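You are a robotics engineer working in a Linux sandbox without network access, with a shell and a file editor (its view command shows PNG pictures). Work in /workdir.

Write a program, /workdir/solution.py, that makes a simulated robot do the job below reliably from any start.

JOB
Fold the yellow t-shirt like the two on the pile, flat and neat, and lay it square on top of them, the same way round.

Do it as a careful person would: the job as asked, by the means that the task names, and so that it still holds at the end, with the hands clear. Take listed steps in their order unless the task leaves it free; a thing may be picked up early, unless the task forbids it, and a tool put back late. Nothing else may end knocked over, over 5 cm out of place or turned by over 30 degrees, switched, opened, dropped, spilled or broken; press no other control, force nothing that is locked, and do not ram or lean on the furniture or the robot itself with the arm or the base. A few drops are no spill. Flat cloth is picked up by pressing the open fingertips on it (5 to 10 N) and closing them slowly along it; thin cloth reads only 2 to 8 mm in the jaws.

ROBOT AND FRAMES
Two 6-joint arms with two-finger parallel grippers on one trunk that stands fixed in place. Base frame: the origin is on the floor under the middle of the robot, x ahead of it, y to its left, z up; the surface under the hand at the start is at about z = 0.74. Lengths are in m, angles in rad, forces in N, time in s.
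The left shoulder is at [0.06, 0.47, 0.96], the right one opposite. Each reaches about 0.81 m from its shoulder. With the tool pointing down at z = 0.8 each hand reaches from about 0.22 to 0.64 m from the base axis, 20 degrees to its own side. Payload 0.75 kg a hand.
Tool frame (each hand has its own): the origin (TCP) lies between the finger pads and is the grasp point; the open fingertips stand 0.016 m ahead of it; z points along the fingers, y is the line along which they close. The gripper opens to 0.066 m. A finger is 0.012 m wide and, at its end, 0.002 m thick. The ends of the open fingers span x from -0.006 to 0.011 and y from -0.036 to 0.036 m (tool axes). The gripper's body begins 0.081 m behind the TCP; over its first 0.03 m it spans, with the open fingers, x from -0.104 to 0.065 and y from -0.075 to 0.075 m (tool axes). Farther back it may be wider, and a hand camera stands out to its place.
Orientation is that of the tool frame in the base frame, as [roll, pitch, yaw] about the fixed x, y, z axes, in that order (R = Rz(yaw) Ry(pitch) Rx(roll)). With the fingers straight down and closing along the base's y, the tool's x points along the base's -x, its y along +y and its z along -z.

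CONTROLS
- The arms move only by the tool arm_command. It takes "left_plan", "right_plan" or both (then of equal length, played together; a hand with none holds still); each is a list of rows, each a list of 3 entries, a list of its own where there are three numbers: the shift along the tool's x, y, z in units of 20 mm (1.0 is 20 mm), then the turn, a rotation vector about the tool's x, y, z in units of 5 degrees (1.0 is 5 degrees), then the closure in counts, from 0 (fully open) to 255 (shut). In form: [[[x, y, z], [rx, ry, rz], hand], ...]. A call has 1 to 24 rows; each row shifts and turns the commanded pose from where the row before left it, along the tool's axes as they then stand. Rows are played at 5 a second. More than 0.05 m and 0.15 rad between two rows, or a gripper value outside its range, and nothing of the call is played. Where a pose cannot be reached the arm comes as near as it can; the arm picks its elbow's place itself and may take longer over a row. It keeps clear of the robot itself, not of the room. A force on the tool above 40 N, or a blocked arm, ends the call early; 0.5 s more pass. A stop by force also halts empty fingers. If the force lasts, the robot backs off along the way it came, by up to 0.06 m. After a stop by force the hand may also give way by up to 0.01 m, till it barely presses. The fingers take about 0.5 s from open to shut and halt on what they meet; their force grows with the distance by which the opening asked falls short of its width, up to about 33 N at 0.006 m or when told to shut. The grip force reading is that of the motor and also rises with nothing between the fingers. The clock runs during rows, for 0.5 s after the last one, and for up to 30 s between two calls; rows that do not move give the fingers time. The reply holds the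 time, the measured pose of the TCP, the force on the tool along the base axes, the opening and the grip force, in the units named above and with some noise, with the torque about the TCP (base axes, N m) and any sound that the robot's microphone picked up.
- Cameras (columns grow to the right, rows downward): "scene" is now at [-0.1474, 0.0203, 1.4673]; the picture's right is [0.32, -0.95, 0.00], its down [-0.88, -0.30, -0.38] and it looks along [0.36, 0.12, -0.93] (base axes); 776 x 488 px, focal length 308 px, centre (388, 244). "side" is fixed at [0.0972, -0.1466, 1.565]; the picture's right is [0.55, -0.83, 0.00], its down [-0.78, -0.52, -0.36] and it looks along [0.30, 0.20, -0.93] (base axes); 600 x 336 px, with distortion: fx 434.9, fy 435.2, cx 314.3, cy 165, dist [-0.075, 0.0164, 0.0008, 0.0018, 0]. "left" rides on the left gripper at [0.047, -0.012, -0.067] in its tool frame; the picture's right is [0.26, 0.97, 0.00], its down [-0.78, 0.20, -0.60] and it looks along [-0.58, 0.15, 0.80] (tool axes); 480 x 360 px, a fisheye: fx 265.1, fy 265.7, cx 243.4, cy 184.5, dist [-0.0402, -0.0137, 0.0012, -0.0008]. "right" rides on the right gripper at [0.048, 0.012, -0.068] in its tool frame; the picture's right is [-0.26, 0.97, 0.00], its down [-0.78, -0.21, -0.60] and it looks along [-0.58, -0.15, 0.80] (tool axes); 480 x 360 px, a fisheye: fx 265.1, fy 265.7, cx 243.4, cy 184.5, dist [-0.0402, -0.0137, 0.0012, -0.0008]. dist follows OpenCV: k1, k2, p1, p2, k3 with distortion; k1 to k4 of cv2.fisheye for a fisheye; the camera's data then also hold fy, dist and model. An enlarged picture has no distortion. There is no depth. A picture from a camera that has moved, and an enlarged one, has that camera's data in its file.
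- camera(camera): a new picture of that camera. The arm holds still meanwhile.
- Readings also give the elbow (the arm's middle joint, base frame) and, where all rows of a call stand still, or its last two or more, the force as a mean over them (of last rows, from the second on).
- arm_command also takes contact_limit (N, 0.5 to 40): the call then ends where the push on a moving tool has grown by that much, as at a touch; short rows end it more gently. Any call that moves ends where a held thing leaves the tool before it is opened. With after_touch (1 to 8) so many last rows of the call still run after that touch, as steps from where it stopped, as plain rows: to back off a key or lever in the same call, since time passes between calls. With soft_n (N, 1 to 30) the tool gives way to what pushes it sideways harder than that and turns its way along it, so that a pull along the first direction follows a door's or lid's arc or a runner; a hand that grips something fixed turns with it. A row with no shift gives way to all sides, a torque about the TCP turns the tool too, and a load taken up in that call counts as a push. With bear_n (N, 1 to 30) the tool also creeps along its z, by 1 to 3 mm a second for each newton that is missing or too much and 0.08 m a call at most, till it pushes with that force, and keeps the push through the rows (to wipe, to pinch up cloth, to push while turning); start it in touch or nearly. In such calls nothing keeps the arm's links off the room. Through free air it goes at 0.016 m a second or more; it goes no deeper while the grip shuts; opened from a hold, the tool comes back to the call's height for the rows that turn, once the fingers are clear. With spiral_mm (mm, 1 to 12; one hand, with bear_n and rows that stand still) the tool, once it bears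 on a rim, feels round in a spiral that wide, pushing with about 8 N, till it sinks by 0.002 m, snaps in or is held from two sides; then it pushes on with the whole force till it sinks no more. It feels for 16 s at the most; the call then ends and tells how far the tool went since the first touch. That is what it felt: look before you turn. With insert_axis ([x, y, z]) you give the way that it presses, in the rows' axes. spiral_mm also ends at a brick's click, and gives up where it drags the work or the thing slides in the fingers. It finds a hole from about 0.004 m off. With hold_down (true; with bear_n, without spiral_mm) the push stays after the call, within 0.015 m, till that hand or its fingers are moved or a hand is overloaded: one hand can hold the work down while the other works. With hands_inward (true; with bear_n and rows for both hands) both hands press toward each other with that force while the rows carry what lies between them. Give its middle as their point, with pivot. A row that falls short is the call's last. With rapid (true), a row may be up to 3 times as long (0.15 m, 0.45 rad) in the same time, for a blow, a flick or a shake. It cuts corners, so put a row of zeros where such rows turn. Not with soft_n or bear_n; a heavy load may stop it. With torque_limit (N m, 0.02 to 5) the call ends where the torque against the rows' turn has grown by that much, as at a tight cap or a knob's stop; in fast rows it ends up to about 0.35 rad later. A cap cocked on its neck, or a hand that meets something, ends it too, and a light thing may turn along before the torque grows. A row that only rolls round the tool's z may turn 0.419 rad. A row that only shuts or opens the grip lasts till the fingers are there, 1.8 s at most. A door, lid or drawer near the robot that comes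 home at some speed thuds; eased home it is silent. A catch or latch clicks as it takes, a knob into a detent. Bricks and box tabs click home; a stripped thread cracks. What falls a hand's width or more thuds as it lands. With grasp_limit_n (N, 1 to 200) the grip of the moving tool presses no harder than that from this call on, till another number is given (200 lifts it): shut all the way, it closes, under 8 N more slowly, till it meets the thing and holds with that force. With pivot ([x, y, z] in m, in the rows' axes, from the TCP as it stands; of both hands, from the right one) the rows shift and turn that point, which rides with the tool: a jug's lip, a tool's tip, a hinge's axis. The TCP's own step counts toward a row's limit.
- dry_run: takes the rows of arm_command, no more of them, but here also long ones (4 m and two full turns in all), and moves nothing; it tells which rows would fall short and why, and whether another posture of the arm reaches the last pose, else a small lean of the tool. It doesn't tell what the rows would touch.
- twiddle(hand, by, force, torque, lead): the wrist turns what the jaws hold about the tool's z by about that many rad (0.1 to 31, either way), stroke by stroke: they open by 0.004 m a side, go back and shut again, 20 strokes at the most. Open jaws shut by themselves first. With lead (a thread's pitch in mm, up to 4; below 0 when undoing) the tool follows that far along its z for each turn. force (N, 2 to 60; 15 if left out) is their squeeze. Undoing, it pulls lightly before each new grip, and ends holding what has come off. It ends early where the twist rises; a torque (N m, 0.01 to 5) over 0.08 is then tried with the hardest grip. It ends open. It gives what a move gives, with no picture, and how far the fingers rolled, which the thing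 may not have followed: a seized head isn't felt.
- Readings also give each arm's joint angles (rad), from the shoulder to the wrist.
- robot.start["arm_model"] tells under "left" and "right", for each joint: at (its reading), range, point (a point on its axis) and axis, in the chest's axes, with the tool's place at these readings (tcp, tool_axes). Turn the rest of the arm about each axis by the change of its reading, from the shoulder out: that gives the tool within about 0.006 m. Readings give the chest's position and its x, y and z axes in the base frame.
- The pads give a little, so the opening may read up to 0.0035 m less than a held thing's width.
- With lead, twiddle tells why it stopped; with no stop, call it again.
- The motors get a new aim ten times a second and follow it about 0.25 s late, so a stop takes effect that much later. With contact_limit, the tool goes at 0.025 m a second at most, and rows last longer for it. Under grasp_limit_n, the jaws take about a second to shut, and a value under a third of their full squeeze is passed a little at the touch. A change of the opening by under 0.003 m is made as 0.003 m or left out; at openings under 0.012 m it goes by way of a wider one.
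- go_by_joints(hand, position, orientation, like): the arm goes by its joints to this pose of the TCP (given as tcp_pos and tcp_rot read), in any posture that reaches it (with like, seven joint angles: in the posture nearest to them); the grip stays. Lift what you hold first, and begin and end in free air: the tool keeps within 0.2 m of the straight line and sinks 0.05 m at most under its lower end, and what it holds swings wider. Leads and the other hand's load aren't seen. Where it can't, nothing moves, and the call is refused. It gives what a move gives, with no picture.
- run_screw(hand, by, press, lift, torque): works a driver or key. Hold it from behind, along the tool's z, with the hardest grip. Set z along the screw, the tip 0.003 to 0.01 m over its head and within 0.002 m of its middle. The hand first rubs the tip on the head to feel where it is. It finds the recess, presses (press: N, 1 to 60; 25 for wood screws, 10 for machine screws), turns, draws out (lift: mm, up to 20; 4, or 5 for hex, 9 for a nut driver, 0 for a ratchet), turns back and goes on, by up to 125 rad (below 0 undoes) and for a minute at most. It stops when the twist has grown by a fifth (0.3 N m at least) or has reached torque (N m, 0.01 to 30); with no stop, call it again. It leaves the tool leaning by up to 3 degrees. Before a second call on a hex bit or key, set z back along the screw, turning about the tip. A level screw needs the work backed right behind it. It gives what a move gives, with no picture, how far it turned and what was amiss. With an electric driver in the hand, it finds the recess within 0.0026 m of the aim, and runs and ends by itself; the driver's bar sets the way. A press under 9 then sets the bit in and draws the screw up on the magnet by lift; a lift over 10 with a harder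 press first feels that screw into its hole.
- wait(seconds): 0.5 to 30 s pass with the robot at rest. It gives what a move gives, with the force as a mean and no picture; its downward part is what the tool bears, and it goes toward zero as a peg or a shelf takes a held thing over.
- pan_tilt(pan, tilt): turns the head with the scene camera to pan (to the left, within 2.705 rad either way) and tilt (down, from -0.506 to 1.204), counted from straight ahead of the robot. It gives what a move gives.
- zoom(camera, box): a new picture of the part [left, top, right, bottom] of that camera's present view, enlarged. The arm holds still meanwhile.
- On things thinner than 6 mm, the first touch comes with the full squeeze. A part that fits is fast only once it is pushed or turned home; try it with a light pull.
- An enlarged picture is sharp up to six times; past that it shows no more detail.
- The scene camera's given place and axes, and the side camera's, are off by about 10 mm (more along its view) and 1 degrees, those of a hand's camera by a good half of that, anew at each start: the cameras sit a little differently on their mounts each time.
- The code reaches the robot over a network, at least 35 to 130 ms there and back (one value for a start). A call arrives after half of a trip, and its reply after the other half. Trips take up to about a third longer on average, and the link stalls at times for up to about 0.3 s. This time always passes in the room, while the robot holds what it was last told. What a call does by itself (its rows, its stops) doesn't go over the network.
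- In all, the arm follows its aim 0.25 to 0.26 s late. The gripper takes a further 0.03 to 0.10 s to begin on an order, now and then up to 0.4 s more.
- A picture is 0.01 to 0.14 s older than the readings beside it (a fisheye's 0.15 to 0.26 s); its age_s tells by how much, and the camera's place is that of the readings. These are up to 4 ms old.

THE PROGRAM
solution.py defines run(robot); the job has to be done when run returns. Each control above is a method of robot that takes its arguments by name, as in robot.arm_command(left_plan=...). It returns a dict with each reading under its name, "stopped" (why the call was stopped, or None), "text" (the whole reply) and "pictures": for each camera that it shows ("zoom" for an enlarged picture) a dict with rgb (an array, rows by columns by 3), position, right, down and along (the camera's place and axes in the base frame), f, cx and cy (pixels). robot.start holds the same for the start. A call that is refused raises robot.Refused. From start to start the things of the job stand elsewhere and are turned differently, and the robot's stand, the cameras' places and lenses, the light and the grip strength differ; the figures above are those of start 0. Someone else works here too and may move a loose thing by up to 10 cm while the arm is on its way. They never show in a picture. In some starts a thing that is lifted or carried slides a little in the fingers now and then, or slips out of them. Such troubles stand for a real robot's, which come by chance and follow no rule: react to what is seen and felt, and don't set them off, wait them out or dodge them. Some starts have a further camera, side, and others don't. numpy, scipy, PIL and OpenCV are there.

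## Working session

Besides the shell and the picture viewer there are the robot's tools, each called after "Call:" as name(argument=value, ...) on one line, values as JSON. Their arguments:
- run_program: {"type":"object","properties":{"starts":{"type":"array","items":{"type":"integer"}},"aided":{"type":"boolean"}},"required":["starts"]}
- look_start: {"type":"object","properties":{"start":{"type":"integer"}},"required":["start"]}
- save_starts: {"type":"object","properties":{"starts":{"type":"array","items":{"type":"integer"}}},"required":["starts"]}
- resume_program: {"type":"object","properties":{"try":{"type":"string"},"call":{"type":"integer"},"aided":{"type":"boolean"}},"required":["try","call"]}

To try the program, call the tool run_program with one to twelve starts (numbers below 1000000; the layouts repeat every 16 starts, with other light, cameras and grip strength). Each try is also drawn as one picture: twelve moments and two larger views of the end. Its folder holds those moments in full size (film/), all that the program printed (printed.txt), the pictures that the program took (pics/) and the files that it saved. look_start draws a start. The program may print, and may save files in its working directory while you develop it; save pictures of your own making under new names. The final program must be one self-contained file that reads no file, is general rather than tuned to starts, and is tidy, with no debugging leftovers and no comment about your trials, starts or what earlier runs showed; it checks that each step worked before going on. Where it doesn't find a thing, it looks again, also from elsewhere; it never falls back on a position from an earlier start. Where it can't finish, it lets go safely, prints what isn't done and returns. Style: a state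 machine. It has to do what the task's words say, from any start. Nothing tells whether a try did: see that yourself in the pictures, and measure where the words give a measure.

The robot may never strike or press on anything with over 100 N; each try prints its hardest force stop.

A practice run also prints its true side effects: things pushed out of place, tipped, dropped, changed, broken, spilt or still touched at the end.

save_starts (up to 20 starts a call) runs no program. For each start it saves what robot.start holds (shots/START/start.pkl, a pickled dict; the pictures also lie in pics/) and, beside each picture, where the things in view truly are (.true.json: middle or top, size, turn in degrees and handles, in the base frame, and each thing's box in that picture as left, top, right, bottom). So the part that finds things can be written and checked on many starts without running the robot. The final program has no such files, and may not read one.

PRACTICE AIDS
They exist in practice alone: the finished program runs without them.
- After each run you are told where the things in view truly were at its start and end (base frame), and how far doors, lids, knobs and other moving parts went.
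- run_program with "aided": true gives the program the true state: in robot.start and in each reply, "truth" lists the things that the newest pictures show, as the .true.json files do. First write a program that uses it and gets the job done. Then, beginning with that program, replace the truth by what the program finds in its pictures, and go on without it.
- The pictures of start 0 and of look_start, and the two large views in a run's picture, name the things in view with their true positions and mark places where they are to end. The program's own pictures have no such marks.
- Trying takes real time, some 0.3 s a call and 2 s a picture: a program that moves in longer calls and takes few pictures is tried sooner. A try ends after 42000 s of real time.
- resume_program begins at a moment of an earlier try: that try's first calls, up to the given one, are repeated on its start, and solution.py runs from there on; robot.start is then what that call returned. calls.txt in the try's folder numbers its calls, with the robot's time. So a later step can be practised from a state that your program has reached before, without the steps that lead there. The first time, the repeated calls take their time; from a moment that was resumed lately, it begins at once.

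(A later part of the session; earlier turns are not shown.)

```bash
cd /workdir/dev; sed -n 1,420p src/f_machine.py
```

```text
# ---------------------------------------------------------------- the job

PARKED = {"left": Waypoint(at([0.24, 0.5], 0.27), tool_rotation(-0.7, 0.3)),
          "right": Waypoint(at([0.24, -0.5], 0.27), tool_rotation(0.7, 0.3))}
HEAD_POSES = ((0.0, 0.85), (0.0, 1.0), (-0.25, 0.9), (0.25, 0.9))
PRESS_FORCE = 12.0                              # how hard a pinching hand presses
PRESS_DEPTHS = (0.006, 0.011)                   # and how far under the table it may aim for that
RETRY_ROLLS = (0.0, 0.06, -0.06, 0.11)          # a pinch misses where the hand leans and one finger stays in the air
SLEEVE_SPAN = 0.39
DEEP_PLEAT = 0.095                              # so much shorter, a laid shirt may hide a pleat under its shoulders
STRIP_WIDTHS = (0.149, 0.175)                   # between which a good strip's width lies
MOST_TAPER, MOST_OFF_MIDDLE = 0.027, 0.015      # of a good strip, and of its print
RETUCK_LEEWAY = 0.005                           # so much worse may a strip be each time that it is tucked again
# How far the hands pitch inward for a strip's width: that keeps its tucked sides from swinging out.
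TOE_IN = ((0.147, 0.17), (0.15, 0.6))
SIZE_TOLERANCE, STICKING_TOLERANCE = 0.025, 0.015
MOST_FAILURES, MOST_MISSES, MOST_OPENINGS, MOST_TUCKS, MOST_PUSHES = 10, 3, 12, 5, 3


def letting_go(tip, way, sweep=0.025, opening=0.022):
    """Waypoints that open the fingers a little, stroke the pinched edge flat along way, and rise."""
    return [Waypoint(tip + np.r_[way * sweep * share, rise], None, opening)
            for share, rise in ((0.15, 0.0), (0.45, 0.0), (0.8, 0.0), (1.0, 0.01), (1.0, 0.04), (1.0, 0.08))]


class Folder:
    """The state machine: each state is a method that returns the next one."""

    def __init__(self, robot):
        self.robot = robot
        self.arms = Arms(robot)
        self.head_poses, self.choices = itertools.cycle(HEAD_POSES), itertools.cycle((max, min))
        self.overview = self.correction = self.table = None
        self.pile = self.shift = self.home = None   # the pile, how it is to be slid, and where it stood before
        self.shirt = self.frame = self.collar = self.open_sides = self.ends = self.width = self.print_area = None
        self.spot = self.span = self.side = self.rots = None    # how the hands lay what they hold
        self.lookout = self.assess              # the state that looks again after a failure
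        self.wanted = ()                        # the choices of grips that were out of reach
        self.failures = self.misses = self.openings = self.tucks = self.pushes = 0
        self.way = self.last_way = None         # by what the shirt is to hang, and by what it last hung
        self.seemed_moved = self.was_drawn_out = self.held_pleat = self.may_retuck = self.is_stacked = False
        self.undone = "the shirt is not folded"

    # ------------------------------------------------------------ looking

    def zoom(self, corners):
        """An enlarged picture that holds these points."""
        view = View(self.overview, self.correction)
        pixels = view.pixel(corners)
        limit = np.array(view.rgb.shape[1::-1]) - 1
        box = np.r_[np.clip(pixels.min(0), 0, limit - 20), np.clip(pixels.max(0), 20, limit)]
        picture = self.robot.zoom(camera="scene", box=[int(edge) for edge in box])["pictures"]["zoom"]
        return View(picture, self.correction)

    def zoom_on(self, centre, half, height=0.0):
        return self.zoom([at(centre + half * np.array([i, j]), height) for i in (-1, 1) for j in (-1, 1)])

    def zoom_on_table(self):
        return self.zoom([at([x, y], 0.0) for x, y in ((0.35, 0.66), (0.35, -0.66), (0.12, 0.0), (1.0, 0.0))])

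    def park(self, hands=HANDS, opening=0.032):
        tips = {hand: self.arms.aim[hand].tip for hand in hands}
        for hand in filter(self.arms.is_twisted, hands):
            self.lift(max(tips[hand][2] - TABLE_Z, 0.17), [hand])
            self.arms.go_by_joints(hand, PARKED[hand])
            tips[hand] = PARKED[hand].tip
        self.arms.move({hand: [Waypoint(at(tip, max(tip[2] - TABLE_Z, 0.1))), PARKED[hand]._replace(opening=opening)]
                        for hand, tip in tips.items()})

    def pile_in(self, wide):
        rough = find_pile(wide, [0.5, 0.0], 0.65, 0.003)
        return rough and find_pile(self.zoom_on(rough.frame.origin, 0.16, 0.03), rough.frame.origin, 0.17, 0.00125)

    def see_pile(self, wide):
        """Finds the pile anew, unless the shirt hides a part of it where it was last seen."""
        pile = self.pile_in(wide)
        if self.pile and depth_in(self.pile.corners(), self.shirt.outline).max() > 0:
            pile = pile if pile and (self.pile.size - pile.size).max() < 0.01 else self.pile
        if not pile:
            raise NotFound("the pile is not in view")
        self.pile, self.shift = pile, fetching_shift(self.table, pile)

    def look(self, height=0.004):
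        """Takes the hands out of the way and finds the shirt anew."""
        self.park()
        wide = self.zoom_on_table()
        outline = Shirt(Plan(wide, [0.5, 0.0], 0.65, 0.004, height)).outline
        centre, half = (outline.min(0) + outline.max(0)) / 2, np.ptp(outline, axis=0).max() / 2 + 0.05
        self.shirt = Shirt(Plan(self.zoom_on(centre, half - 0.02, height), centre, half, 0.00125, height))
        show(self)  #D
        return wide

    def see_packet(self):
        """The folded shirt as it lies on the pile."""
        self.look(PILE_HEIGHT + PACKET_HEIGHT / 2)
        return Box(true_outline(self.shirt.plan, self.shirt.outline, PACKET_HEIGHT), self.pile.frame.v)

    def sight_fingertips(self, wide, clearance, x, half):
        """Shows both shut hands to the camera against bare table, near x and half to each side."""
        middles = np.array([[x + dx, y] for dx in np.arange(0, 0.11, 0.02) for y in (0.03, 0.07, -0.02, -0.07, -0.12)])
        tips = np.array([[at(middle + [0, side * half], 0.12) for side in SIDES] for middle in middles])
        bare = np.minimum(clearance(wide.place(wide.pixel(tips), 0.0)).min(1), 0.06)
        reach = np.min([best_margin(hand, tips[:, i, :2], 0.0) for i, hand in enumerate(HANDS)], 0)
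        tips = tips[(bare + np.minimum(reach - 0.02, 0) * 10).argmax()]
        self.arms.move({hand: [Waypoint(tip, tool_rotation(-side * 1.25, 0.6), 0.0)]
                        for hand, side, tip in zip(HANDS, SIDES, tips)})
        view = self.zoom_on(tips.mean(0)[:2], half + 0.1, 0.12)
        pixels = {hand: find_fingertip(view, self.arms.measured(hand)) for hand in HANDS}
        return [(hand, self.arms.measured(hand).tip, view.picture, pixel)
                for hand, pixel in pixels.items() if pixel is not None]

    # ------------------------------------------------------------ handling

    def for_both(self, grips):
        """Two grips, each given to the hand that is better placed for it."""
        choices = [dict(zip(HANDS, order)) for order in (grips, grips[::-1])]
        choices = [c for c in choices if (c["left"].meet - c["right"].meet)[1] > -0.03]
        rated = [(choose_postures(choice, self.pile), choice) for choice in choices]
        rated = [(cost_of(postures.values()), choice) for postures, choice in rated if postures]
        if not rated:
            raise OutOfReach(*choices)
        return min(rated, key=lambda item: item[0])[1]

    def pinch(self, grips):
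        """Pinches up the cloth, after a last look that it still lies there."""
        chosen = choose_postures(grips, self.pile)
        if not chosen:
            raise OutOfReach(grips)
        log("   pinch", *[f"{h} meet {grips[h].meet} place {p.place} cost {p.cost:.2f} fingers {p.rot.apply(UP)} y {p.rot.apply([0, 1, 0])}" for h, p in chosen.items()])  #D
        self.arms.move({hand: [Waypoint(at(place, 0.09), rot, grips[hand].width), Waypoint(at(place, 0.045), rot)]
                        for hand, (_, place, rot) in chosen.items()})
        old = self.shirt.plan
        self.seemed_moved = not self.seemed_moved and self.shirt.has_moved(
            Plan(self.zoom_on(old.centre, old.half), old.centre, old.half, 0.002, old.height))
        if self.seemed_moved:
            raise StepFailed("the shirt seems to have been moved")
        drift = {hand: 0.7 * self.arms.lag(hand)[:2] for hand in grips}
        strokes = dict.fromkeys(grips)
        for retry, roll in enumerate(RETRY_ROLLS):
            shifts = {hand: retry * grips[hand].step - drift[hand] for hand in strokes
                      if not self.arms.holds(hand, grips[hand].least)}
            if not shifts:
                break
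            if retry:
                log("   RETRY", list(shifts))  #D
                rots = {hand: Rotation.from_rotvec(np.r_[left_of(grips[hand].across), 0.0] * roll) * chosen[hand].rot
                        for hand in shifts}
                self.press({hand: strokes[hand][::-1] for hand in shifts}, 0.016)
                self.arms.move({hand: [Waypoint(None, rot, grips[hand].width)] for hand, rot in rots.items()})
            self.touch_down({hand: at(chosen[hand].place + shift, grips[hand].width / 2 * np.sin(grips[hand].roll))
                             for hand, shift in shifts.items()})
            log("   roll", *[f"{h} {np.degrees(self.arms.measured(h).rot.apply([0, 1, 0])[2] * np.sign(self.arms.measured(h).rot.apply([0, 1, 0])[:2] @ grips[h].across)):.1f} T{self.arms.reading[h + '_ft_torque']}" for h in shifts])  #D
            strokes = {hand: self.shutting(hand, grips[hand].meet + shift, grips[hand].roll)
                       for hand, shift in shifts.items()}
            self.press(strokes, 0.03)
        self.check_hold(grips)

    def touch_down(self, tips):
        """Lowers open fingers in small steps until each hand bears on the table."""
        arms = self.arms
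        for rises in ((0.02, 0.012, 0.007), (0.002,), (-0.002,), (-0.007,), (-0.012,), (-0.017,)):
            with contextlib.suppress(StepFailed):
                arms.move({hand: [Waypoint(tip + rise * UP) for rise in rises] for hand, tip in tips.items()})
            tips = {hand: tip for hand, tip in tips.items()
                    if rises[-1] > 0 and arms.lag(hand)[2] < 0.009 and arms.bearing(hand) < 9
                    or arms.height(hand) > 0.01 and arms.bearing(hand) < 3.5}

    def pressing_level(self, hand):
        """The height to aim for so that a hand that has touched down presses; the less low, the stiffer the arm."""
        lag, bearing = self.arms.lag(hand)[2], self.arms.bearing(hand)
        depth = np.clip(PRESS_FORCE * max(lag, 0.003) / max(bearing, 1), *PRESS_DEPTHS)
        log(f"   depth {hand} {depth:.4f}")  #D
        return self.arms.height(hand) - max(depth, lag + 0.001 * (6 - max(bearing, 0)))

    def shutting(self, hand, meet, roll):
        """Waypoints that press the fingertips down and shut them toward meet."""
        start, _, opening = self.arms.aim[hand]
        level, sinking = self.pressing_level(hand), opening / 2 * np.sin(roll) - 0.003
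        return [Waypoint(at(meet * share + start[:2] * (1 - share), level - sinking * share),
                         opening=opening * (1 - share))
                for share in (0.0, 0.0, 0.0, 0.2, 0.4, 0.6, 0.8, 1.0)]

    def press(self, strokes, height):
        """Plays strokes along the table and rises; where the force gets too high, the rest is played more lightly."""
        for relief in (0.0, 0.003, 0.006):
            with contextlib.suppress(StepFailed):
                return self.arms.move({hand: [point._replace(tip=point.tip + relief * UP) for point in stroke]
                                       + [Waypoint(at(stroke[-1].tip, height))] for hand, stroke in strokes.items()})
            done = min(np.argmin([abs(point.opening - self.arms.measured(hand).opening) for point in stroke])
                       for hand, stroke in strokes.items())
            strokes = {hand: stroke[done:] for hand, stroke in strokes.items()}
        raise StepFailed("the fingers could not be pressed on the cloth")

    def slide(self, hand, path):
        """Presses the open fingertips on the cloth and takes it along through poses, each given as (place, rot)."""
        place, rot = path[0]
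        self.arms.move({hand: [Waypoint(at(place, 0.11), rot, 0.06), Waypoint(at(place, 0.045))]})
        self.touch_down({hand: at(place, 0.0)})
        level = self.pressing_level(hand) + 0.002
        self.arms.move({hand: [Waypoint(at(place, level), rot) for place, rot in path]}, 0.08)
        self.lift(0.1, [hand])

    def check_hold(self, hands=HANDS):
        for hand in hands:
            if not self.arms.holds(hand):
                raise NoHold(f"the {hand} hand holds no cloth")

    def lift(self, height, hands=HANDS):
        self.arms.move({hand: [Waypoint(at(self.arms.aim[hand].tip, height))] for hand in hands})

    def let_go(self, ways, **how):
        self.arms.move({hand: letting_go(self.arms.aim[hand].tip, way, **how) for hand, way in ways.items()})

    def carry(self, path, hands=HANDS):
        """The hands, their span apart across the spot's axis, go through (v, height) along it."""
        spot, routes = self.spot, {}
        for (hand, side), own in zip(sides_for(spot.v).items(), SIDES):
            rot = tool_rotation(angle_of(-side * spot.u) + own * 0.17, 0.35)
            routes[hand] = [Waypoint(at(spot.world([side * self.span / 2, v]), height), rot) for v, height in path]
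        self.arms.move({hand: routes[hand] for hand in hands})

    def along_crease(self, path, speed=0.24):
        """The hands at the crease's ends go through (u, height), each given for both or for each of them."""
        routes = {}
        for i, (hand, end) in enumerate(zip(self.rots, (-1, 1))):
            v = CREASE_MIDDLE + end * self.span / 2
            own = [[np.broadcast_to(value, 2)[i] for value in point] for point in path]
            routes[hand] = [Waypoint(at(self.spot.world([self.side * u, v]), height), self.rots[hand])
                            for u, height in own]
        self.arms.move(routes, speed)
        self.check_hold()

    def let_go_crease(self):
        outward = 1.5 * self.side * self.spot.u
        self.let_go({hand: unit(outward + end * self.spot.v) for hand, end in zip(self.rots, (-1, 1))})

    def hold_fold(self, frame, path, speed=0.24, slope=0.0):
        """The hands at the fold go through (v, height) in a frame; slope is how much too high the left one runs."""
        turn = Rotation.from_rotvec(UP * wrap(angle_of(frame.v) - angle_of(self.frame.v)))
        routes = {}
        for (hand, rot), own in zip(self.rots.items(), SIDES):
            u = sides_for(frame.v)[hand] * self.span / 2
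            tips = [at(frame.world([u, v]), height - own * slope / 2) for v, height in path]
            routes[hand] = [Waypoint(tip, swung(hand, tip, turn * rot)) for tip in tips]
        self.arms.move(routes, speed)

    def lift_fold(self):
        self.lookout = self.assess
        self.hold_fold(self.frame, [(HALF_LENGTH, 0.15), (HALF_LENGTH, 0.27)])
        keep(self.zoom_on(self.frame.world([0, .2]), 0.14, 0.17).rgb, "packet")  #D

    def lay_fold(self, frame, level, lookout):
        """Lays what hangs by its fold down on a level over the table, collar first, and lets go."""
        path = [(v, level + height) for v, height in STACK]
        self.hold_fold(frame, path[:STACK_TOUCH])
        keep(self.zoom_on(frame.origin, 0.16, 0.15).rgb, "over")  #D
        self.check_hold()
        slope = self.arms.height("left") - self.arms.height("right")
        trailing = np.mean([self.arms.lag(hand)[:2] @ frame.u for hand in HANDS])
        aside = sides_for(frame.v)[nearer_hand(frame.origin)] * STACK_ASIDE - trailing
        try:
            self.hold_fold(Frame(frame.world([aside, 0.0]), frame.v), path[STACK_TOUCH:], 0.15, slope)
        except StepFailed:
            if min(map(self.arms.height, HANDS)) > level + 0.07:
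                raise
        keep(self.zoom_on(frame.origin, 0.15, 0.06).rgb, "laid")  #D
        self.lookout = lookout
        self.let_go({hand: side * frame.u for hand, side in sides_for(frame.v).items()}, sweep=0.045, opening=0.03)

    def push_pile(self, goal):
        """Slides the pile sideways to a goal frame with the open fingertips of the nearer hand, low on its side."""
        frame = self.pile.frame
        across, along = frame.local(goal.origin)
        side, hand = np.sign(across), nearer_hand(frame.origin)
        contact = -np.array([side, np.clip(along / abs(across), -0.3, 0.3)]) * (self.pile.size[0] / 2 + 0.004)

        def beside(frame, gap, height):
            return at(frame.world(contact - [side * gap, 0.0]), height)

        ahead = azimuth(hand, beside(frame, 0.0, 0.0))
        halfway = tool_rotation(ahead + wrap(angle_of(side * frame.u) - ahead) / 2, 0.5)
        first, last = (tool_rotation(angle_of(side * each.u), 0.5) for each in (frame, goal))
        self.pushes += 1
        self.arms.move({hand: [Waypoint(beside(frame, 0.05, 0.2), halfway, 0.06),
                               Waypoint(beside(frame, 0.05, 0.11), first), Waypoint(beside(frame, 0.05, 0.02))]})
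        pushed = Waypoint(beside(goal, 0.0, 0.007), last)
        self.arms.move({hand: [Waypoint(beside(frame, 0.04, 0.007)), pushed, pushed]}, 0.08)
        self.arms.move({hand: [Waypoint(beside(goal, 0.04, 0.025)), Waypoint(beside(goal, 0.05, 0.11)),
                               Waypoint(beside(goal, 0.05, 0.2), halfway)]})
        self.pile.frame = goal

    # ------------------------------------------------------------ states: opening the shirt

    def survey(self):
        """Finds the table, then sets the camera right by where it sees the fingertips."""
        pan, tilt = next(self.head_poses)
        self.robot.pan_tilt(pan=pan, tilt=tilt)
        self.park(opening=0.0)
        self.overview = self.robot.camera(camera="scene")["pictures"]["scene"]
        self.correction = np.zeros(6)
        wide = self.zoom_on_table()
        plan = Plan(wide, [0.5, 0.0], 0.65, 0.004, 0.0)
        pile = find_pile(wide, [0.5, 0.0], 0.65, 0.003)
        if not pile:
            raise NotFound("the pile is not in view")
        table = find_table(plan, pile.frame.origin)
        room = plan.cell * ndimage.distance_transform_edt(plan.fill(table) & (yellow_mask(plan) + blue_mask(plan) == 0))
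        sightings = []
        for x, half in ((0.52, 0.11), (0.36, 0.13), (0.45, 0.09), (0.3, 0.1)):
            sightings += self.sight_fingertips(wide, lambda xy: plan.read(room, xy), x, half)
            solution = solve_camera(sightings)
            if solution:
                self.correction, offsets = solution
                self.arms.shift_readings(offsets)
                corners = wide.pixel([at(corner, 0.0) for corner in table])
                self.table = View(wide.picture, self.correction).place(corners, 0.0)
                return self.lookout
        raise NotFound("the fingertips were not seen clearly")

    def assess(self):
        """Sees whether the shirt lies open and face up, with its hem and collar free."""
        self.lookout = self.assess
        self.see_pile(self.look())
        hem = self.shirt.match(HEM_PATTERN)
        log(f"   hem {hem.score:.2f} area {self.shirt.area:.3f} print", self.shirt.shows_print, "frame", hem.frame.origin, hem.frame.v)  #D
        is_upright = (self.shirt.chest() or hem.frame).v @ hem.frame.v > 0.5
        self.frame = hem.frame if hem.score > 0.7 and self.shirt.area > 0.048 and is_upright else None
        if self.frame:
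            collar = self.shirt.collar(hem.frame)
            log(f"   collar {collar.score:.4f} at", hem.frame.local(collar.frame.origin), collar.frame.v)  #D
            self.collar, self.open_sides = collar.frame, SIDES
            if self.held_pleat and hem.frame.local(collar.frame.origin)[1] > DEEP_PLEAT:
                self.held_pleat, self.way = False, "hem"
                return self.hang_by_hem
            if collar.score > 0.005 and self.shirt.shows_print and self.shirt.area > 0.06:
                return self.hang_by_crease
        return self.choose_opening

    def choose_opening(self):
        """Chooses the best way to hang a shirt that does not lie open, but not the same way twice running."""
        self.openings += 1
        if not has_room(self.table, self.pile, self.shift):
            raise GiveUp("the hands reach too little of the table to fold the shirt beside the pile")
        if self.openings > MOST_OPENINGS:
            raise GiveUp("the shirt could not be spread flat, so it is not folded")
        if self.misses >= MOST_MISSES:
            self.misses = 0
            return self.draw_out
        shirt = self.shirt
        corners = shirt.neighbouring_corners(next(self.choices)) if self.was_drawn_out else shirt.limb_ends()
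        ways = {"hem": (self.frame, self.hang_by_hem),
                "sleeves": (shirt.sleeve_ends(self.frame), self.hang_by_ends),
                "chest": (shirt.chest_ends(), self.hang_by_ends),
                "corners": (corners, self.hang_by_ends)}
        self.way = next((way for way, (ends, _) in ways.items() if ends and way != self.last_way), None)
        self.way = forced_way(self, ways)  #D
        log("   way", self.way, [way for way, (ends, _) in ways.items() if ends])  #D
        self.ends, state = ways.get(self.way, (None, self.open_heap))
        return state

    def take_up(self, grips):
        """Pinches up the shirt in the chosen way, which counts as tried also where the fingers miss."""
        try:
            self.pinch(grips)
        except NoHold:
            self.last_way, self.misses = self.way, self.misses + 1
            raise
        self.last_way, self.was_drawn_out, self.misses = self.way, False, 0

    def open_heap(self):
        """Takes the shirt by its two far ends; of the nearer one, which is seen better, it takes less."""
        grips = [end_grip(end, out, depth) for (end, out), depth in zip(self.shirt.far_ends(), (0.01, 0.015))]
        self.take_up(self.for_both(grips))
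        return self.spread

    def hang_by_ends(self):
        """Takes the shirt by the ends of its sleeves, or by two other corners that lie free."""
        self.take_up(self.for_both([edge_grip(end, self.shirt.way_out(end), 0.022) for end in self.ends]))
        return self.spread

    def spread(self):
        """Draws the hands apart in the air; where the shirt is taut too soon, slack lets it fall open."""
        self.spot = opening_spot(self.table, self.pile, SLEEVE_SPAN)
        log("   spot", self.spot.origin, self.spot.v)  #D
        self.span = np.clip(self.arms.span(), 0.24, SLEEVE_SPAN)
        self.lift(0.13)
        for _ in range(3):
            self.carry([(-0.25, 0.3), (-0.25, 0.34)])
            while self.span < SLEEVE_SPAN and self.arms.span() > self.span - 0.02:
                self.span = min(self.span + (0.03 if self.arms.span() > self.span - 0.01 else 0.015), SLEEVE_SPAN)
                self.carry([(-0.25, 0.34)])
            keep(self.zoom_on(self.spot.world([0, -0.25]), 0.25, 0.25).rgb, "hang"); log("   span", self.arms.span(), self.span)  #D
            self.check_hold()
            if self.arms.span() > SLEEVE_SPAN - 0.025:
                return self.lay_open
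            self.span = 0.24
            self.carry([(-0.25, 0.4), (-0.2, 0.33), (-0.25, 0.4)])
        return self.recover

    def lay_open(self):
        """Lays the hanging shirt on its back, its collar away from the robot."""
        self.carry(LAY_OPEN)
        self.let_go({"left": self.spot.u, "right": -self.spot.u})
        self.was_drawn_out = True
        return self.assess

    def hang_by_hem(self):
        """Hangs the shirt from the corners of its hem, so that its top unfolds, and lays it down again."""
        frame, grips = self.frame, []
        for side in SIDES:
            place = frame.world([side * HEM_GRIP, self.shirt.end_edge(frame, 1, side * HEM_GRIP) - 0.03])
            grips.append(crease_grip(place, frame.v, -side * frame.u, 0.9))
        self.take_up(self.for_both(grips))
        self.spot, self.span = hem_spot(self.table, self.pile), self.arms.span() + 0.004
        log("   spot", self.spot.origin, self.spot.v, self.span)  #D
        self.lift(0.1)
        self.carry([(0.2, 0.3), (0.12, 0.42)])
        keep(self.zoom_on(self.spot.world([0, 0.15]), 0.25, 0.25).rgb, "hang")  #D
        self.check_hold()
        self.carry([(-0.02, 0.41), (-0.02, 0.38), (0.035, 0.33), (LENGTH - 0.05, 0.04), (LENGTH - 0.02, 0.015)])
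```

```bash
cd /workdir/dev; sed -n 420,800p src/f_machine.py
```

```text
        self.carry([(-0.02, 0.41), (-0.02, 0.38), (0.035, 0.33), (LENGTH - 0.05, 0.04), (LENGTH - 0.02, 0.015)])
        self.let_go({hand: self.spot.v for hand in HANDS})
        return self.assess

    # ------------------------------------------------------------ states: folding the sides under

    def crease_grips(self, slack, side, collar_hand, hem_hand):
        grips = {}
        for hand, frame, end, station in ((collar_hand, self.collar, -1, 0.06),
                                          (hem_hand, self.frame, 1, LENGTH - 0.04)):
            u = side * np.clip(self.shirt.side_edge(frame, side, station, station)[0] - 0.014, 0.055, CREASE)
            place = frame.world([u, self.shirt.end_edge(frame, end, u) - end * 0.023])
            grips[hand] = crease_grip(place, -side * frame.u, -end * frame.v, slack)
        return grips

    def edge_grips(self, side, collar_hand, hem_hand):
        frame, grips = self.frame, {}
        for hand, end in ((collar_hand, -1), (hem_hand, 1)):
            v = self.shirt.end_edge(frame, end, side * 0.04) - end * 0.035
            place = frame.world([side * (self.shirt.side_edge(frame, side, v, v)[0] - 0.025), v])
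            grips[hand] = loose_grip(place, frame.v, -side * frame.u)
        return grips

    def take_lengthwise(self, sides, grips_for, spot_for, worst_spot=np.inf):
        """Pinches both ends of the side that suits the hands best; tells whether there was a way to do so."""
        options = []
        for side, hands in itertools.product(sides, (HANDS, HANDS[::-1])):
            grips = grips_for(side, *hands)
            postures = choose_postures(grips, self.pile)
            if postures and (grips["left"].meet - grips["right"].meet)[1] > -0.1:
                spot, cost = spot_for(self.table, self.pile, side, *hands)
                log("   option", side, hands[0], f"{cost_of(postures.values()):.2f} {cost:.2f}", spot.origin, spot.v)  #D
                if spot.v @ self.frame.v > 0 and cost < worst_spot:
                    options.append((cost_of(postures.values()) + 10 * cost, side, grips, spot))
        if options:
            _, self.side, grips, self.spot = min(options, key=lambda option: option[0])
            self.pinch(grips)
            turn = Rotation.from_rotvec(UP * wrap(angle_of(self.spot.v) - angle_of(self.frame.v)))
            self.rots = {hand: turn * self.arms.aim[hand].rot for hand in grips}
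            self.lookout, self.last_way, self.was_drawn_out = self.assess, None, False
        return bool(options)

    def hang_by_crease(self):
        """Takes the shirt at both ends of the line along which one side is to be folded under."""
        spot_for = functools.partial(strip_spot, pile_shift=self.shift)
        for slack in (CREASE_SLACK, 1.0, 1.5):
            if self.take_lengthwise(self.open_sides, functools.partial(self.crease_grips, slack), spot_for):
                return self.stretch_crease
        return self.choose_opening if self.open_sides == SIDES else self.assess

    def stretch_crease(self):
        """Draws the crease out just over the table, then lets the shirt hang from it and draws it taut."""
        self.lift(0.08)
        for span in np.linspace(max(self.arms.span(), CREASE_SPAN - 0.054), CREASE_SPAN, 4):
            self.span = span
            self.along_crease([(0.04, 0.08)])
            if self.arms.span() < span - 0.02 and self.openings < MOST_OPENINGS:
                return self.drop_crease
        self.along_crease([(0.04, 0.2), TUCK[0]])
        while self.arms.span() > self.span - 0.014 and self.span < LENGTH - 0.02:
            self.span += 0.014
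            self.along_crease(TUCK[:1])
        log("   span", self.arms.span(), "asked", self.span)  #D
        return self.tuck_sides

    def drop_crease(self):
        """Lets go of a crease that is taut too soon: a hand holds a hidden pleat, so the shirt is to be spread anew."""
        self.span, self.openings, self.held_pleat = self.arms.span() - 0.01, self.openings + 1, True
        self.along_crease([(0.01, 0.05), (-0.02, 0.02)])
        self.let_go_crease()
        if self.open_sides != SIDES:
            return self.assess
        self.look()
        self.ends, self.way = self.shirt.widest_points(self.spot), "sleeves"
        return self.hang_by_ends

    def tuck_sides(self):
        """Lays the far side down, the body over it, and the held side under the body."""
        (u, height), collar_hand = TUCK[TUCK_TURN - 2], next(iter(self.rots))
        spare = best_margin(collar_hand, self.spot.world([self.side * u, CREASE_MIDDLE - self.span / 2]), height)
        extra = TUCK_EXTRA if self.open_sides == SIDES else RETUCK_EXTRA
        extra = extra - OUTSTRETCHED * np.interp(spare, (0.0, 0.1), (1.0, 0.0))
        log("   extra", extra, spare)  #D
        self.along_crease([(u, height + extra) for u, height in TUCK[1:TUCK_TURN]]
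                          + [(u + extra, height) for u, height in TUCK[TUCK_TURN:]], 0.18)
        self.lookout, self.tucks = self.check_strip, self.tucks + 1
        self.may_retuck = self.tucks < MOST_TUCKS
        self.let_go_crease()
        return self.check_strip

    def check_strip(self):
        """Measures the strip; a crooked one is tucked anew."""
        self.see_pile(self.look(0.008))
        box = Box(self.shirt.outline, self.spot.v)
        self.frame = Frame(box.frame.world([0.0, box.frame.local(box.outline)[:, 1].min()]), box.frame.v)
        (self.width, length), self.print_area = box.size, self.shirt.print_area
        edges = np.array([self.shirt.side_edge(self.frame, side, 0.06, LENGTH - 0.04) for side in SIDES])
        log("   strip", box.size, self.frame.origin, self.frame.v, "ends", *[f"{self.shirt.end_edge(self.frame, e, 0.0):.3f}" for e in (-1, 1)])  #D
        for edge in edges: log("   edge", (1000 * edge[::3]).round())  #D
        collar = self.shirt.collar(self.frame); log("   strip collar", collar.score, self.frame.local(collar.frame.origin), "print", self.frame.local(self.shirt.print_centre))  #D
        if length < LENGTH - 0.05 or self.width > 2 * HALF_WIDTH - 0.05 or not self.shirt.shows_print:
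            return self.assess
        bumps = max(from_line(edge).max() for edge in edges)
        off_middle = abs(self.frame.local(self.shirt.print_centre)[0] - PRINT_MIDDLE[0])
        log(f"   bumps {bumps:.3f} off middle {off_middle:.3f}")  #D
        taper = np.ptp(edges.sum(0)); log(f"   taper {taper:.3f}")  #D
        excess = max(STRIP_WIDTHS[0] - self.width, self.width - STRIP_WIDTHS[1],
                     np.ptp(edges.sum(0)) - MOST_TAPER, off_middle - MOST_OFF_MIDDLE)
        is_good = bumps < 0.015 and excess < RETUCK_LEEWAY * (self.tucks - 1)
        is_good = is_good and self.tucks >= globals().get("FORCE_TUCKS", 0)  #D
        if self.may_retuck and not is_good:
            return self.hang_by_edge
        self.may_retuck = False
        return self.fetch_pile if np.linalg.norm(self.shift) > 0.01 and self.pushes < MOST_PUSHES else self.take_strip

    def hang_by_edge(self):
        """Takes a crooked strip at both ends of one long edge; where it cannot, the strip stays as it is."""
        if self.take_lengthwise(SIDES, self.edge_grips, unfolding_spot, 0.2):
            return self.unfold_side
        self.may_retuck = False
        return self.check_strip

    def unfold_side(self):
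        """Lets the strip hang from its edge, so that the other side falls open, and lays it down so."""
        self.span = self.arms.span() + 0.03
        self.lift(0.08)
        self.along_crease([(-0.04, 0.22), UNFOLD[0]])
        self.along_crease(UNFOLD[1:], 0.18)
        self.lookout = self.check_side
        self.let_go_crease()
        return self.check_side

    def check_side(self):
        """Sees whether that side lies open and straight; its edge, the collar and the print vote on the middle."""
        self.see_pile(self.look())
        side, frame = -self.side, Box(self.shirt.outline, self.spot.v).frame
        hem = self.shirt.end_edge(frame, 1, 0.0)
        edge = self.shirt.side_edge(frame, side, hem - 0.16, hem - 0.04)
        self.frame = Frame(frame.world([side * (np.median(edge) - HALF_WIDTH), hem - LENGTH]), frame.v)
        collar, score = self.shirt.collar(self.frame)
        middles = self.frame.local([self.frame.origin, collar.origin, self.shirt.print_centre])[:, 0]
        self.collar = Frame(self.frame.world([np.median(middles), 0.0]), frame.v)
        log("   side", (1000 * edge).round(), "collar", score, middles, "area", self.shirt.area)  #D
        if score > 0.005 and self.shirt.shows_print and np.ptp(edge) < 0.025:
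            self.open_sides = [side]
            return self.hang_by_crease
        return self.assess

    # ------------------------------------------------------------ states: stacking

    def fetch_pile(self):
        """Slides the pile to where both hands reach over it."""
        self.home = self.home or self.pile.frame
        self.push_pile(Frame(self.pile.frame.origin + self.shift, self.pile.frame.v))
        return self.check_strip

    def take_strip(self):
        """Takes the strip by both sides at half its length."""
        frame, grips = self.frame, {}
        for slack in (FOLD_SLACK, 2 * FOLD_SLACK):
            for hand, side in sides_for(frame.v).items():
                u = side * (self.shirt.side_edge(frame, side, HALF_LENGTH - 0.01, HALF_LENGTH + 0.01).mean() - 0.023)
                grips[hand] = fold_grip(frame.world([u, HALF_LENGTH]), frame.v, -side * frame.u, slack)
            if choose_postures(grips, self.pile):
                break
        self.pinch(grips)
        self.span = np.linalg.norm(grips["left"].meet - grips["right"].meet) + 0.012
        toe_in = -np.r_[frame.v, 0.0] * np.interp(self.width, *TOE_IN)
        self.rots = {hand: Rotation.from_rotvec(side * toe_in) * self.arms.aim[hand].rot
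                     for hand, side in sides_for(frame.v).items()}
        return self.lay_on_pile if both_reach(self.pile) else self.lay_on_table

    def lay_on_table(self):
        """Folds the strip in half on the table, where only one hand reaches the pile."""
        self.spot = packet_spot(self.table, self.pile, self.frame)
        self.lift_fold()
        self.lay_fold(self.spot, 0.0, self.check_packet)
        return self.check_packet

    def check_packet(self):
        """Measures the folded shirt on the table, and sees whether its fold faces the pile's collar."""
        self.see_pile(self.look(PACKET_HEIGHT / 2))
        packet, pile = Box(true_outline(self.shirt.plan, self.shirt.outline, PACKET_HEIGHT), self.spot.v), self.pile
        log("   packet", packet.size, pile.frame.local(packet.frame.origin), packet.frame.v, "spot", self.spot.origin, self.spot.v)  #D
        if np.abs(packet.size - pile.size).max() > 0.06 or not self.shirt.shows_print:
            return self.assess
        self.frame = packet.frame
        off_place = np.linalg.norm(pile.frame.local(packet.frame.origin) + [0.0, BESIDE_PILE])
        is_ready = off_place < 0.03 and packet.frame.v @ pile.frame.v > 0.95
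        return self.draw_on_pile if is_ready or self.pushes >= MOST_PUSHES else self.slide_packet

    def slide_packet(self):
        """Slides the folded shirt round the pile to that place, under the open fingertips of one hand."""
        hand, frames = nearer_hand(self.pile.frame.origin), way_round(self.pile, self.frame)
        lead = 0.03 * unit(frames[0].local(frames[1].origin))
        middle = frames[len(frames) // 2]
        yaw = azimuth(hand, middle.origin) - angle_of(middle.v)
        self.pushes, self.spot = self.pushes + 1, frames[-1]
        self.slide(hand, [(frame.world(lead), tool_rotation(yaw + angle_of(frame.v), 0.4)) for frame in frames])
        return self.check_packet

    def draw_on_pile(self):
        """Takes the folded shirt by the middle of its fold and draws it onto the pile; hanging, it would pleat."""
        pile, hand = self.pile.frame, nearer_hand(self.pile.frame.origin)
        frame = Frame(self.frame.origin, pile.v)
        u = np.mean([side * self.shirt.side_edge(frame, side, 0.02, 0.06) for side in SIDES])
        self.pinch({hand: packet_grip(frame.world([u, self.shirt.end_edge(frame, 1, u)]), frame.v)})
        self.lift(0.07, [hand])
        aside = sides_for(pile.v)[hand] * DRAW_ASIDE
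        route = [Waypoint(at(pile.world([aside, v]), PILE_HEIGHT + height)) for v, height in DRAW]
        self.arms.move({hand: route}, 0.12)
        keep(self.zoom_on(pile.origin, 0.15, 0.06).rgb, "laid")  #D
        self.check_hold([hand])
        self.lookout = self.check_pile
        self.let_go({hand: pile.v}, sweep=0.03, opening=0.04)
        return self.flatten

    def lay_on_pile(self):
        """Lifts the shirt, so that it hangs folded in half, and lays it on the pile where that is seen now."""
        self.lift_fold()
        seen = self.pile_in(self.zoom_on_table())
        if seen and np.abs(seen.size - self.pile.size).max() < 0.01 and seen.frame.v @ self.pile.frame.v > 0.8:
            log("   pile again", seen.frame.origin - self.pile.frame.origin)  #D
            if np.linalg.norm(seen.frame.origin - self.pile.frame.origin) > 0.015:
                self.pile = seen
        self.lay_fold(self.pile.frame, PILE_HEIGHT, self.check_pile)
        return self.flatten

    def flatten(self):
        """Pats down the ridge that the fingers have left along the fold."""
        frame, hand = self.pile.frame, nearer_hand(self.pile.frame.origin)
        side = sides_for(frame.v)[hand]
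        self.park(set(HANDS) - {hand})
        rot = tool_rotation(angle_of(-side * frame.u), STEEPEST_PITCH if both_reach(self.pile) else 0.3)
        pats = [Waypoint(at(frame.world([side * u, RIDGE]), PILE_HEIGHT + height), rot)
                for u in (0.06, -0.06, -0.025, 0.025) for height in (0.07, 0.009, 0.009, 0.07)]
        self.arms.move({hand: [Waypoint(pats[0].tip + 0.05 * UP, rot)]})
        self.arms.move({hand: pats}, 0.12)
        return self.check_pile

    def check_pile(self):
        """Measures the folded shirt against the pile."""
        packet, pile = self.see_packet(), self.pile
        low, high = extent_of(packet.outline, pile.frame) - extent_of(pile.outline, pile.frame)
        sticking_out = -depth_in(packet.corners(), packet.outline).min()
        log("   result size", high - low, "low", low, "high", high, "turn", np.degrees(wrap(angle_of(packet.frame.v) - angle_of(pile.frame.v))).round(), f"out {sticking_out:.3f}")  #D
        log_packet(self)  #D
        off_middle = abs(packet.frame.local(self.shirt.print_centre)[0])
        self.is_stacked, self.undone = True, None
        if np.abs([low, high, high - low]).max() > SIZE_TOLERANCE or packet.frame.v @ pile.frame.v < 0.96:
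            self.undone = "the folded shirt does not lie square on the pile"
        is_pleated = self.shirt.print_area < 0.8 * self.print_area
        log('   print', self.shirt.print_area / self.print_area)  #D
        if sticking_out > STICKING_TOLERANCE or is_pleated or off_middle > SIZE_TOLERANCE:
            self.undone = "the shirt on the pile is not folded neatly"
        return self.finish

    def finish(self):
        """Takes the hands away, once the pile stands where it stood."""
        self.lookout = self.finish
        if self.home:
            self.pushes = 0
            return self.return_pile
        self.park()
        return None

    def return_pile(self):
        """Slides the pile back, and again while it is seen beside its place."""
        home, self.home = self.home, None
        self.push_pile(home)
        if self.is_stacked:
            self.pile.frame = self.see_packet().frame
        else:
            self.see_pile(self.look())
        across, along = np.abs(self.pile.frame.local(home.origin))
        log("   home", self.pile.frame.local(home.origin), np.degrees(wrap(angle_of(home.v) - angle_of(self.pile.frame.v))))  #D
        if across > max(0.025, along) and self.pushes < MOST_PUSHES:
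            self.home = home
            return self.return_pile
        if np.hypot(across, along) > 0.05:
            self.undone = self.undone or "the pile is not back in its place"
        return self.finish

    # ------------------------------------------------------------ states: when a step has failed

    def slide_shirt(self):
        """Slides the shirt under the open fingertips of one hand: a heap by its middle, a flat one by its front."""
        shift = sliding_shift(self.wanted, self.shirt.outline, self.table, self.pile)
        log("   slide", shift)  #D
        if shift is None:
            return self.draw_out
        frame, options = Frame(self.shirt.centre, shift), []
        front = self.shirt.end_edge(frame, 1, 0.0) - 0.04 if self.shirt.area > 0.045 else 0.0
        for back, hand in itertools.product(np.arange(0, front + 0.06, 0.02), HANDS):
            place = frame.world([0.0, front - back])
            start, end = (postures_for(hand, loose_grip(xy, frame.u, frame.v), self.pile)
                          for xy in (place, place + shift))
            if start and end:
                options.append((start[0].cost + end[0].cost + 40 * back, hand, start[0]))
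        if not options:
            return self.draw_out
        _, hand, (_, place, rot) = min(options, key=lambda option: option[0])
        self.slide(hand, [(place, rot), (place + 1.1 * shift, rot)])
        return self.lookout

    def draw_out(self):
        """Lifts the shirt with one hand, by an end that this hand reaches well."""
        options = []
        for end, hand in itertools.product(self.shirt.outline[::8], HANDS):
            grip = edge_grip(end, self.shirt.way_out(end), 0.022)
            for posture in postures_for(hand, grip, self.pile)[:1]:
                options.append((posture.cost - 15 * np.linalg.norm(end - self.shirt.centre), hand, grip))
        if not options:
            raise GiveUp("the shirt lies beyond the reach of both hands, so it is not folded")
        _, hand, grip = min(options, key=lambda option: option[0])
        self.lookout = self.assess
        self.pinch({hand: grip})
        self.lift(0.15, [hand])
        return self.recover

    def recover(self):
        """Lays down slack what hangs from the hands, drawn out over the table; one hand, unless they stand abreast."""
        hanging = [hand for hand in HANDS if self.arms.holds(hand) and self.arms.height(hand) > 0.1]
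        if not hanging or not self.pile:
            return self.release
        self.spot = opening_spot(self.table, self.pile, SLEEVE_SPAN)
        ahead, abreast, _ = self.arms.aim["left"].tip - self.arms.aim["right"].tip
        if len(hanging) == 2 and abreast > abs(ahead):
            self.span = self.arms.span() - 0.04
            self.carry([(-0.27, 0.32), (-0.22, 0.2), (-0.06, 0.025)])
        else:
            holder = max(hanging, key=lambda hand: self.arms.aim[hand].tip[0])
            self.park(set(HANDS) - {holder})
            for span, place in ((-0.15, (-0.1, 0.36)), (SLEEVE_SPAN, (-0.06, 0.025))):
                self.span = span
                self.carry([place], [holder])
        return self.release

    def release(self):
        """Opens both hands, takes them away, and looks again unless too much has failed."""
        for hand, side in zip(HANDS, SIDES):
            tip = self.arms.aim[hand].tip + [0.0, 0.025 * side, 0.03]
            raised = at(tip, max(tip[2] - TABLE_Z, 0.15))
            with contextlib.suppress(StepFailed):
                self.arms.move({hand: [Waypoint(opening=0.032), Waypoint(tip), Waypoint(raised)]})
        for hand in HANDS:
            self.arms.go_by_joints(hand, PARKED[hand])
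        if self.failures >= MOST_FAILURES:
            return self.finish
        return self.lookout if self.table is not None else self.survey

    def run(self):
        state = self.survey
        state = getattr(self, 'first', state)  #D
        while state and self.failures < MOST_FAILURES + 3:
            try:
                checkpoint(self, state)  #D
                state = state()
            except GiveUp as reason:
                self.undone, state = str(reason), self.finish
            except Exception as failure:        # whatever it was, the hands have to let go safely
                log("   FAILED", failure, '' if isinstance(failure, StepFailed) else __import__('traceback').format_exc())  #D
                print(f"{state.__name__} failed: {failure}")
                self.failures += 1
                if isinstance(failure, NotFound):
                    self.table = None
                if isinstance(failure, OutOfReach) and self.failures < MOST_FAILURES:
                    self.wanted, state = failure.choices, self.slide_shirt
                else:
                    state = self.release if state == self.recover else self.recover
        print(f"Not done: {self.undone}." if self.undone else "The shirt lies folded on the pile.")


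def run(robot):
    Folder(robot).run()
```

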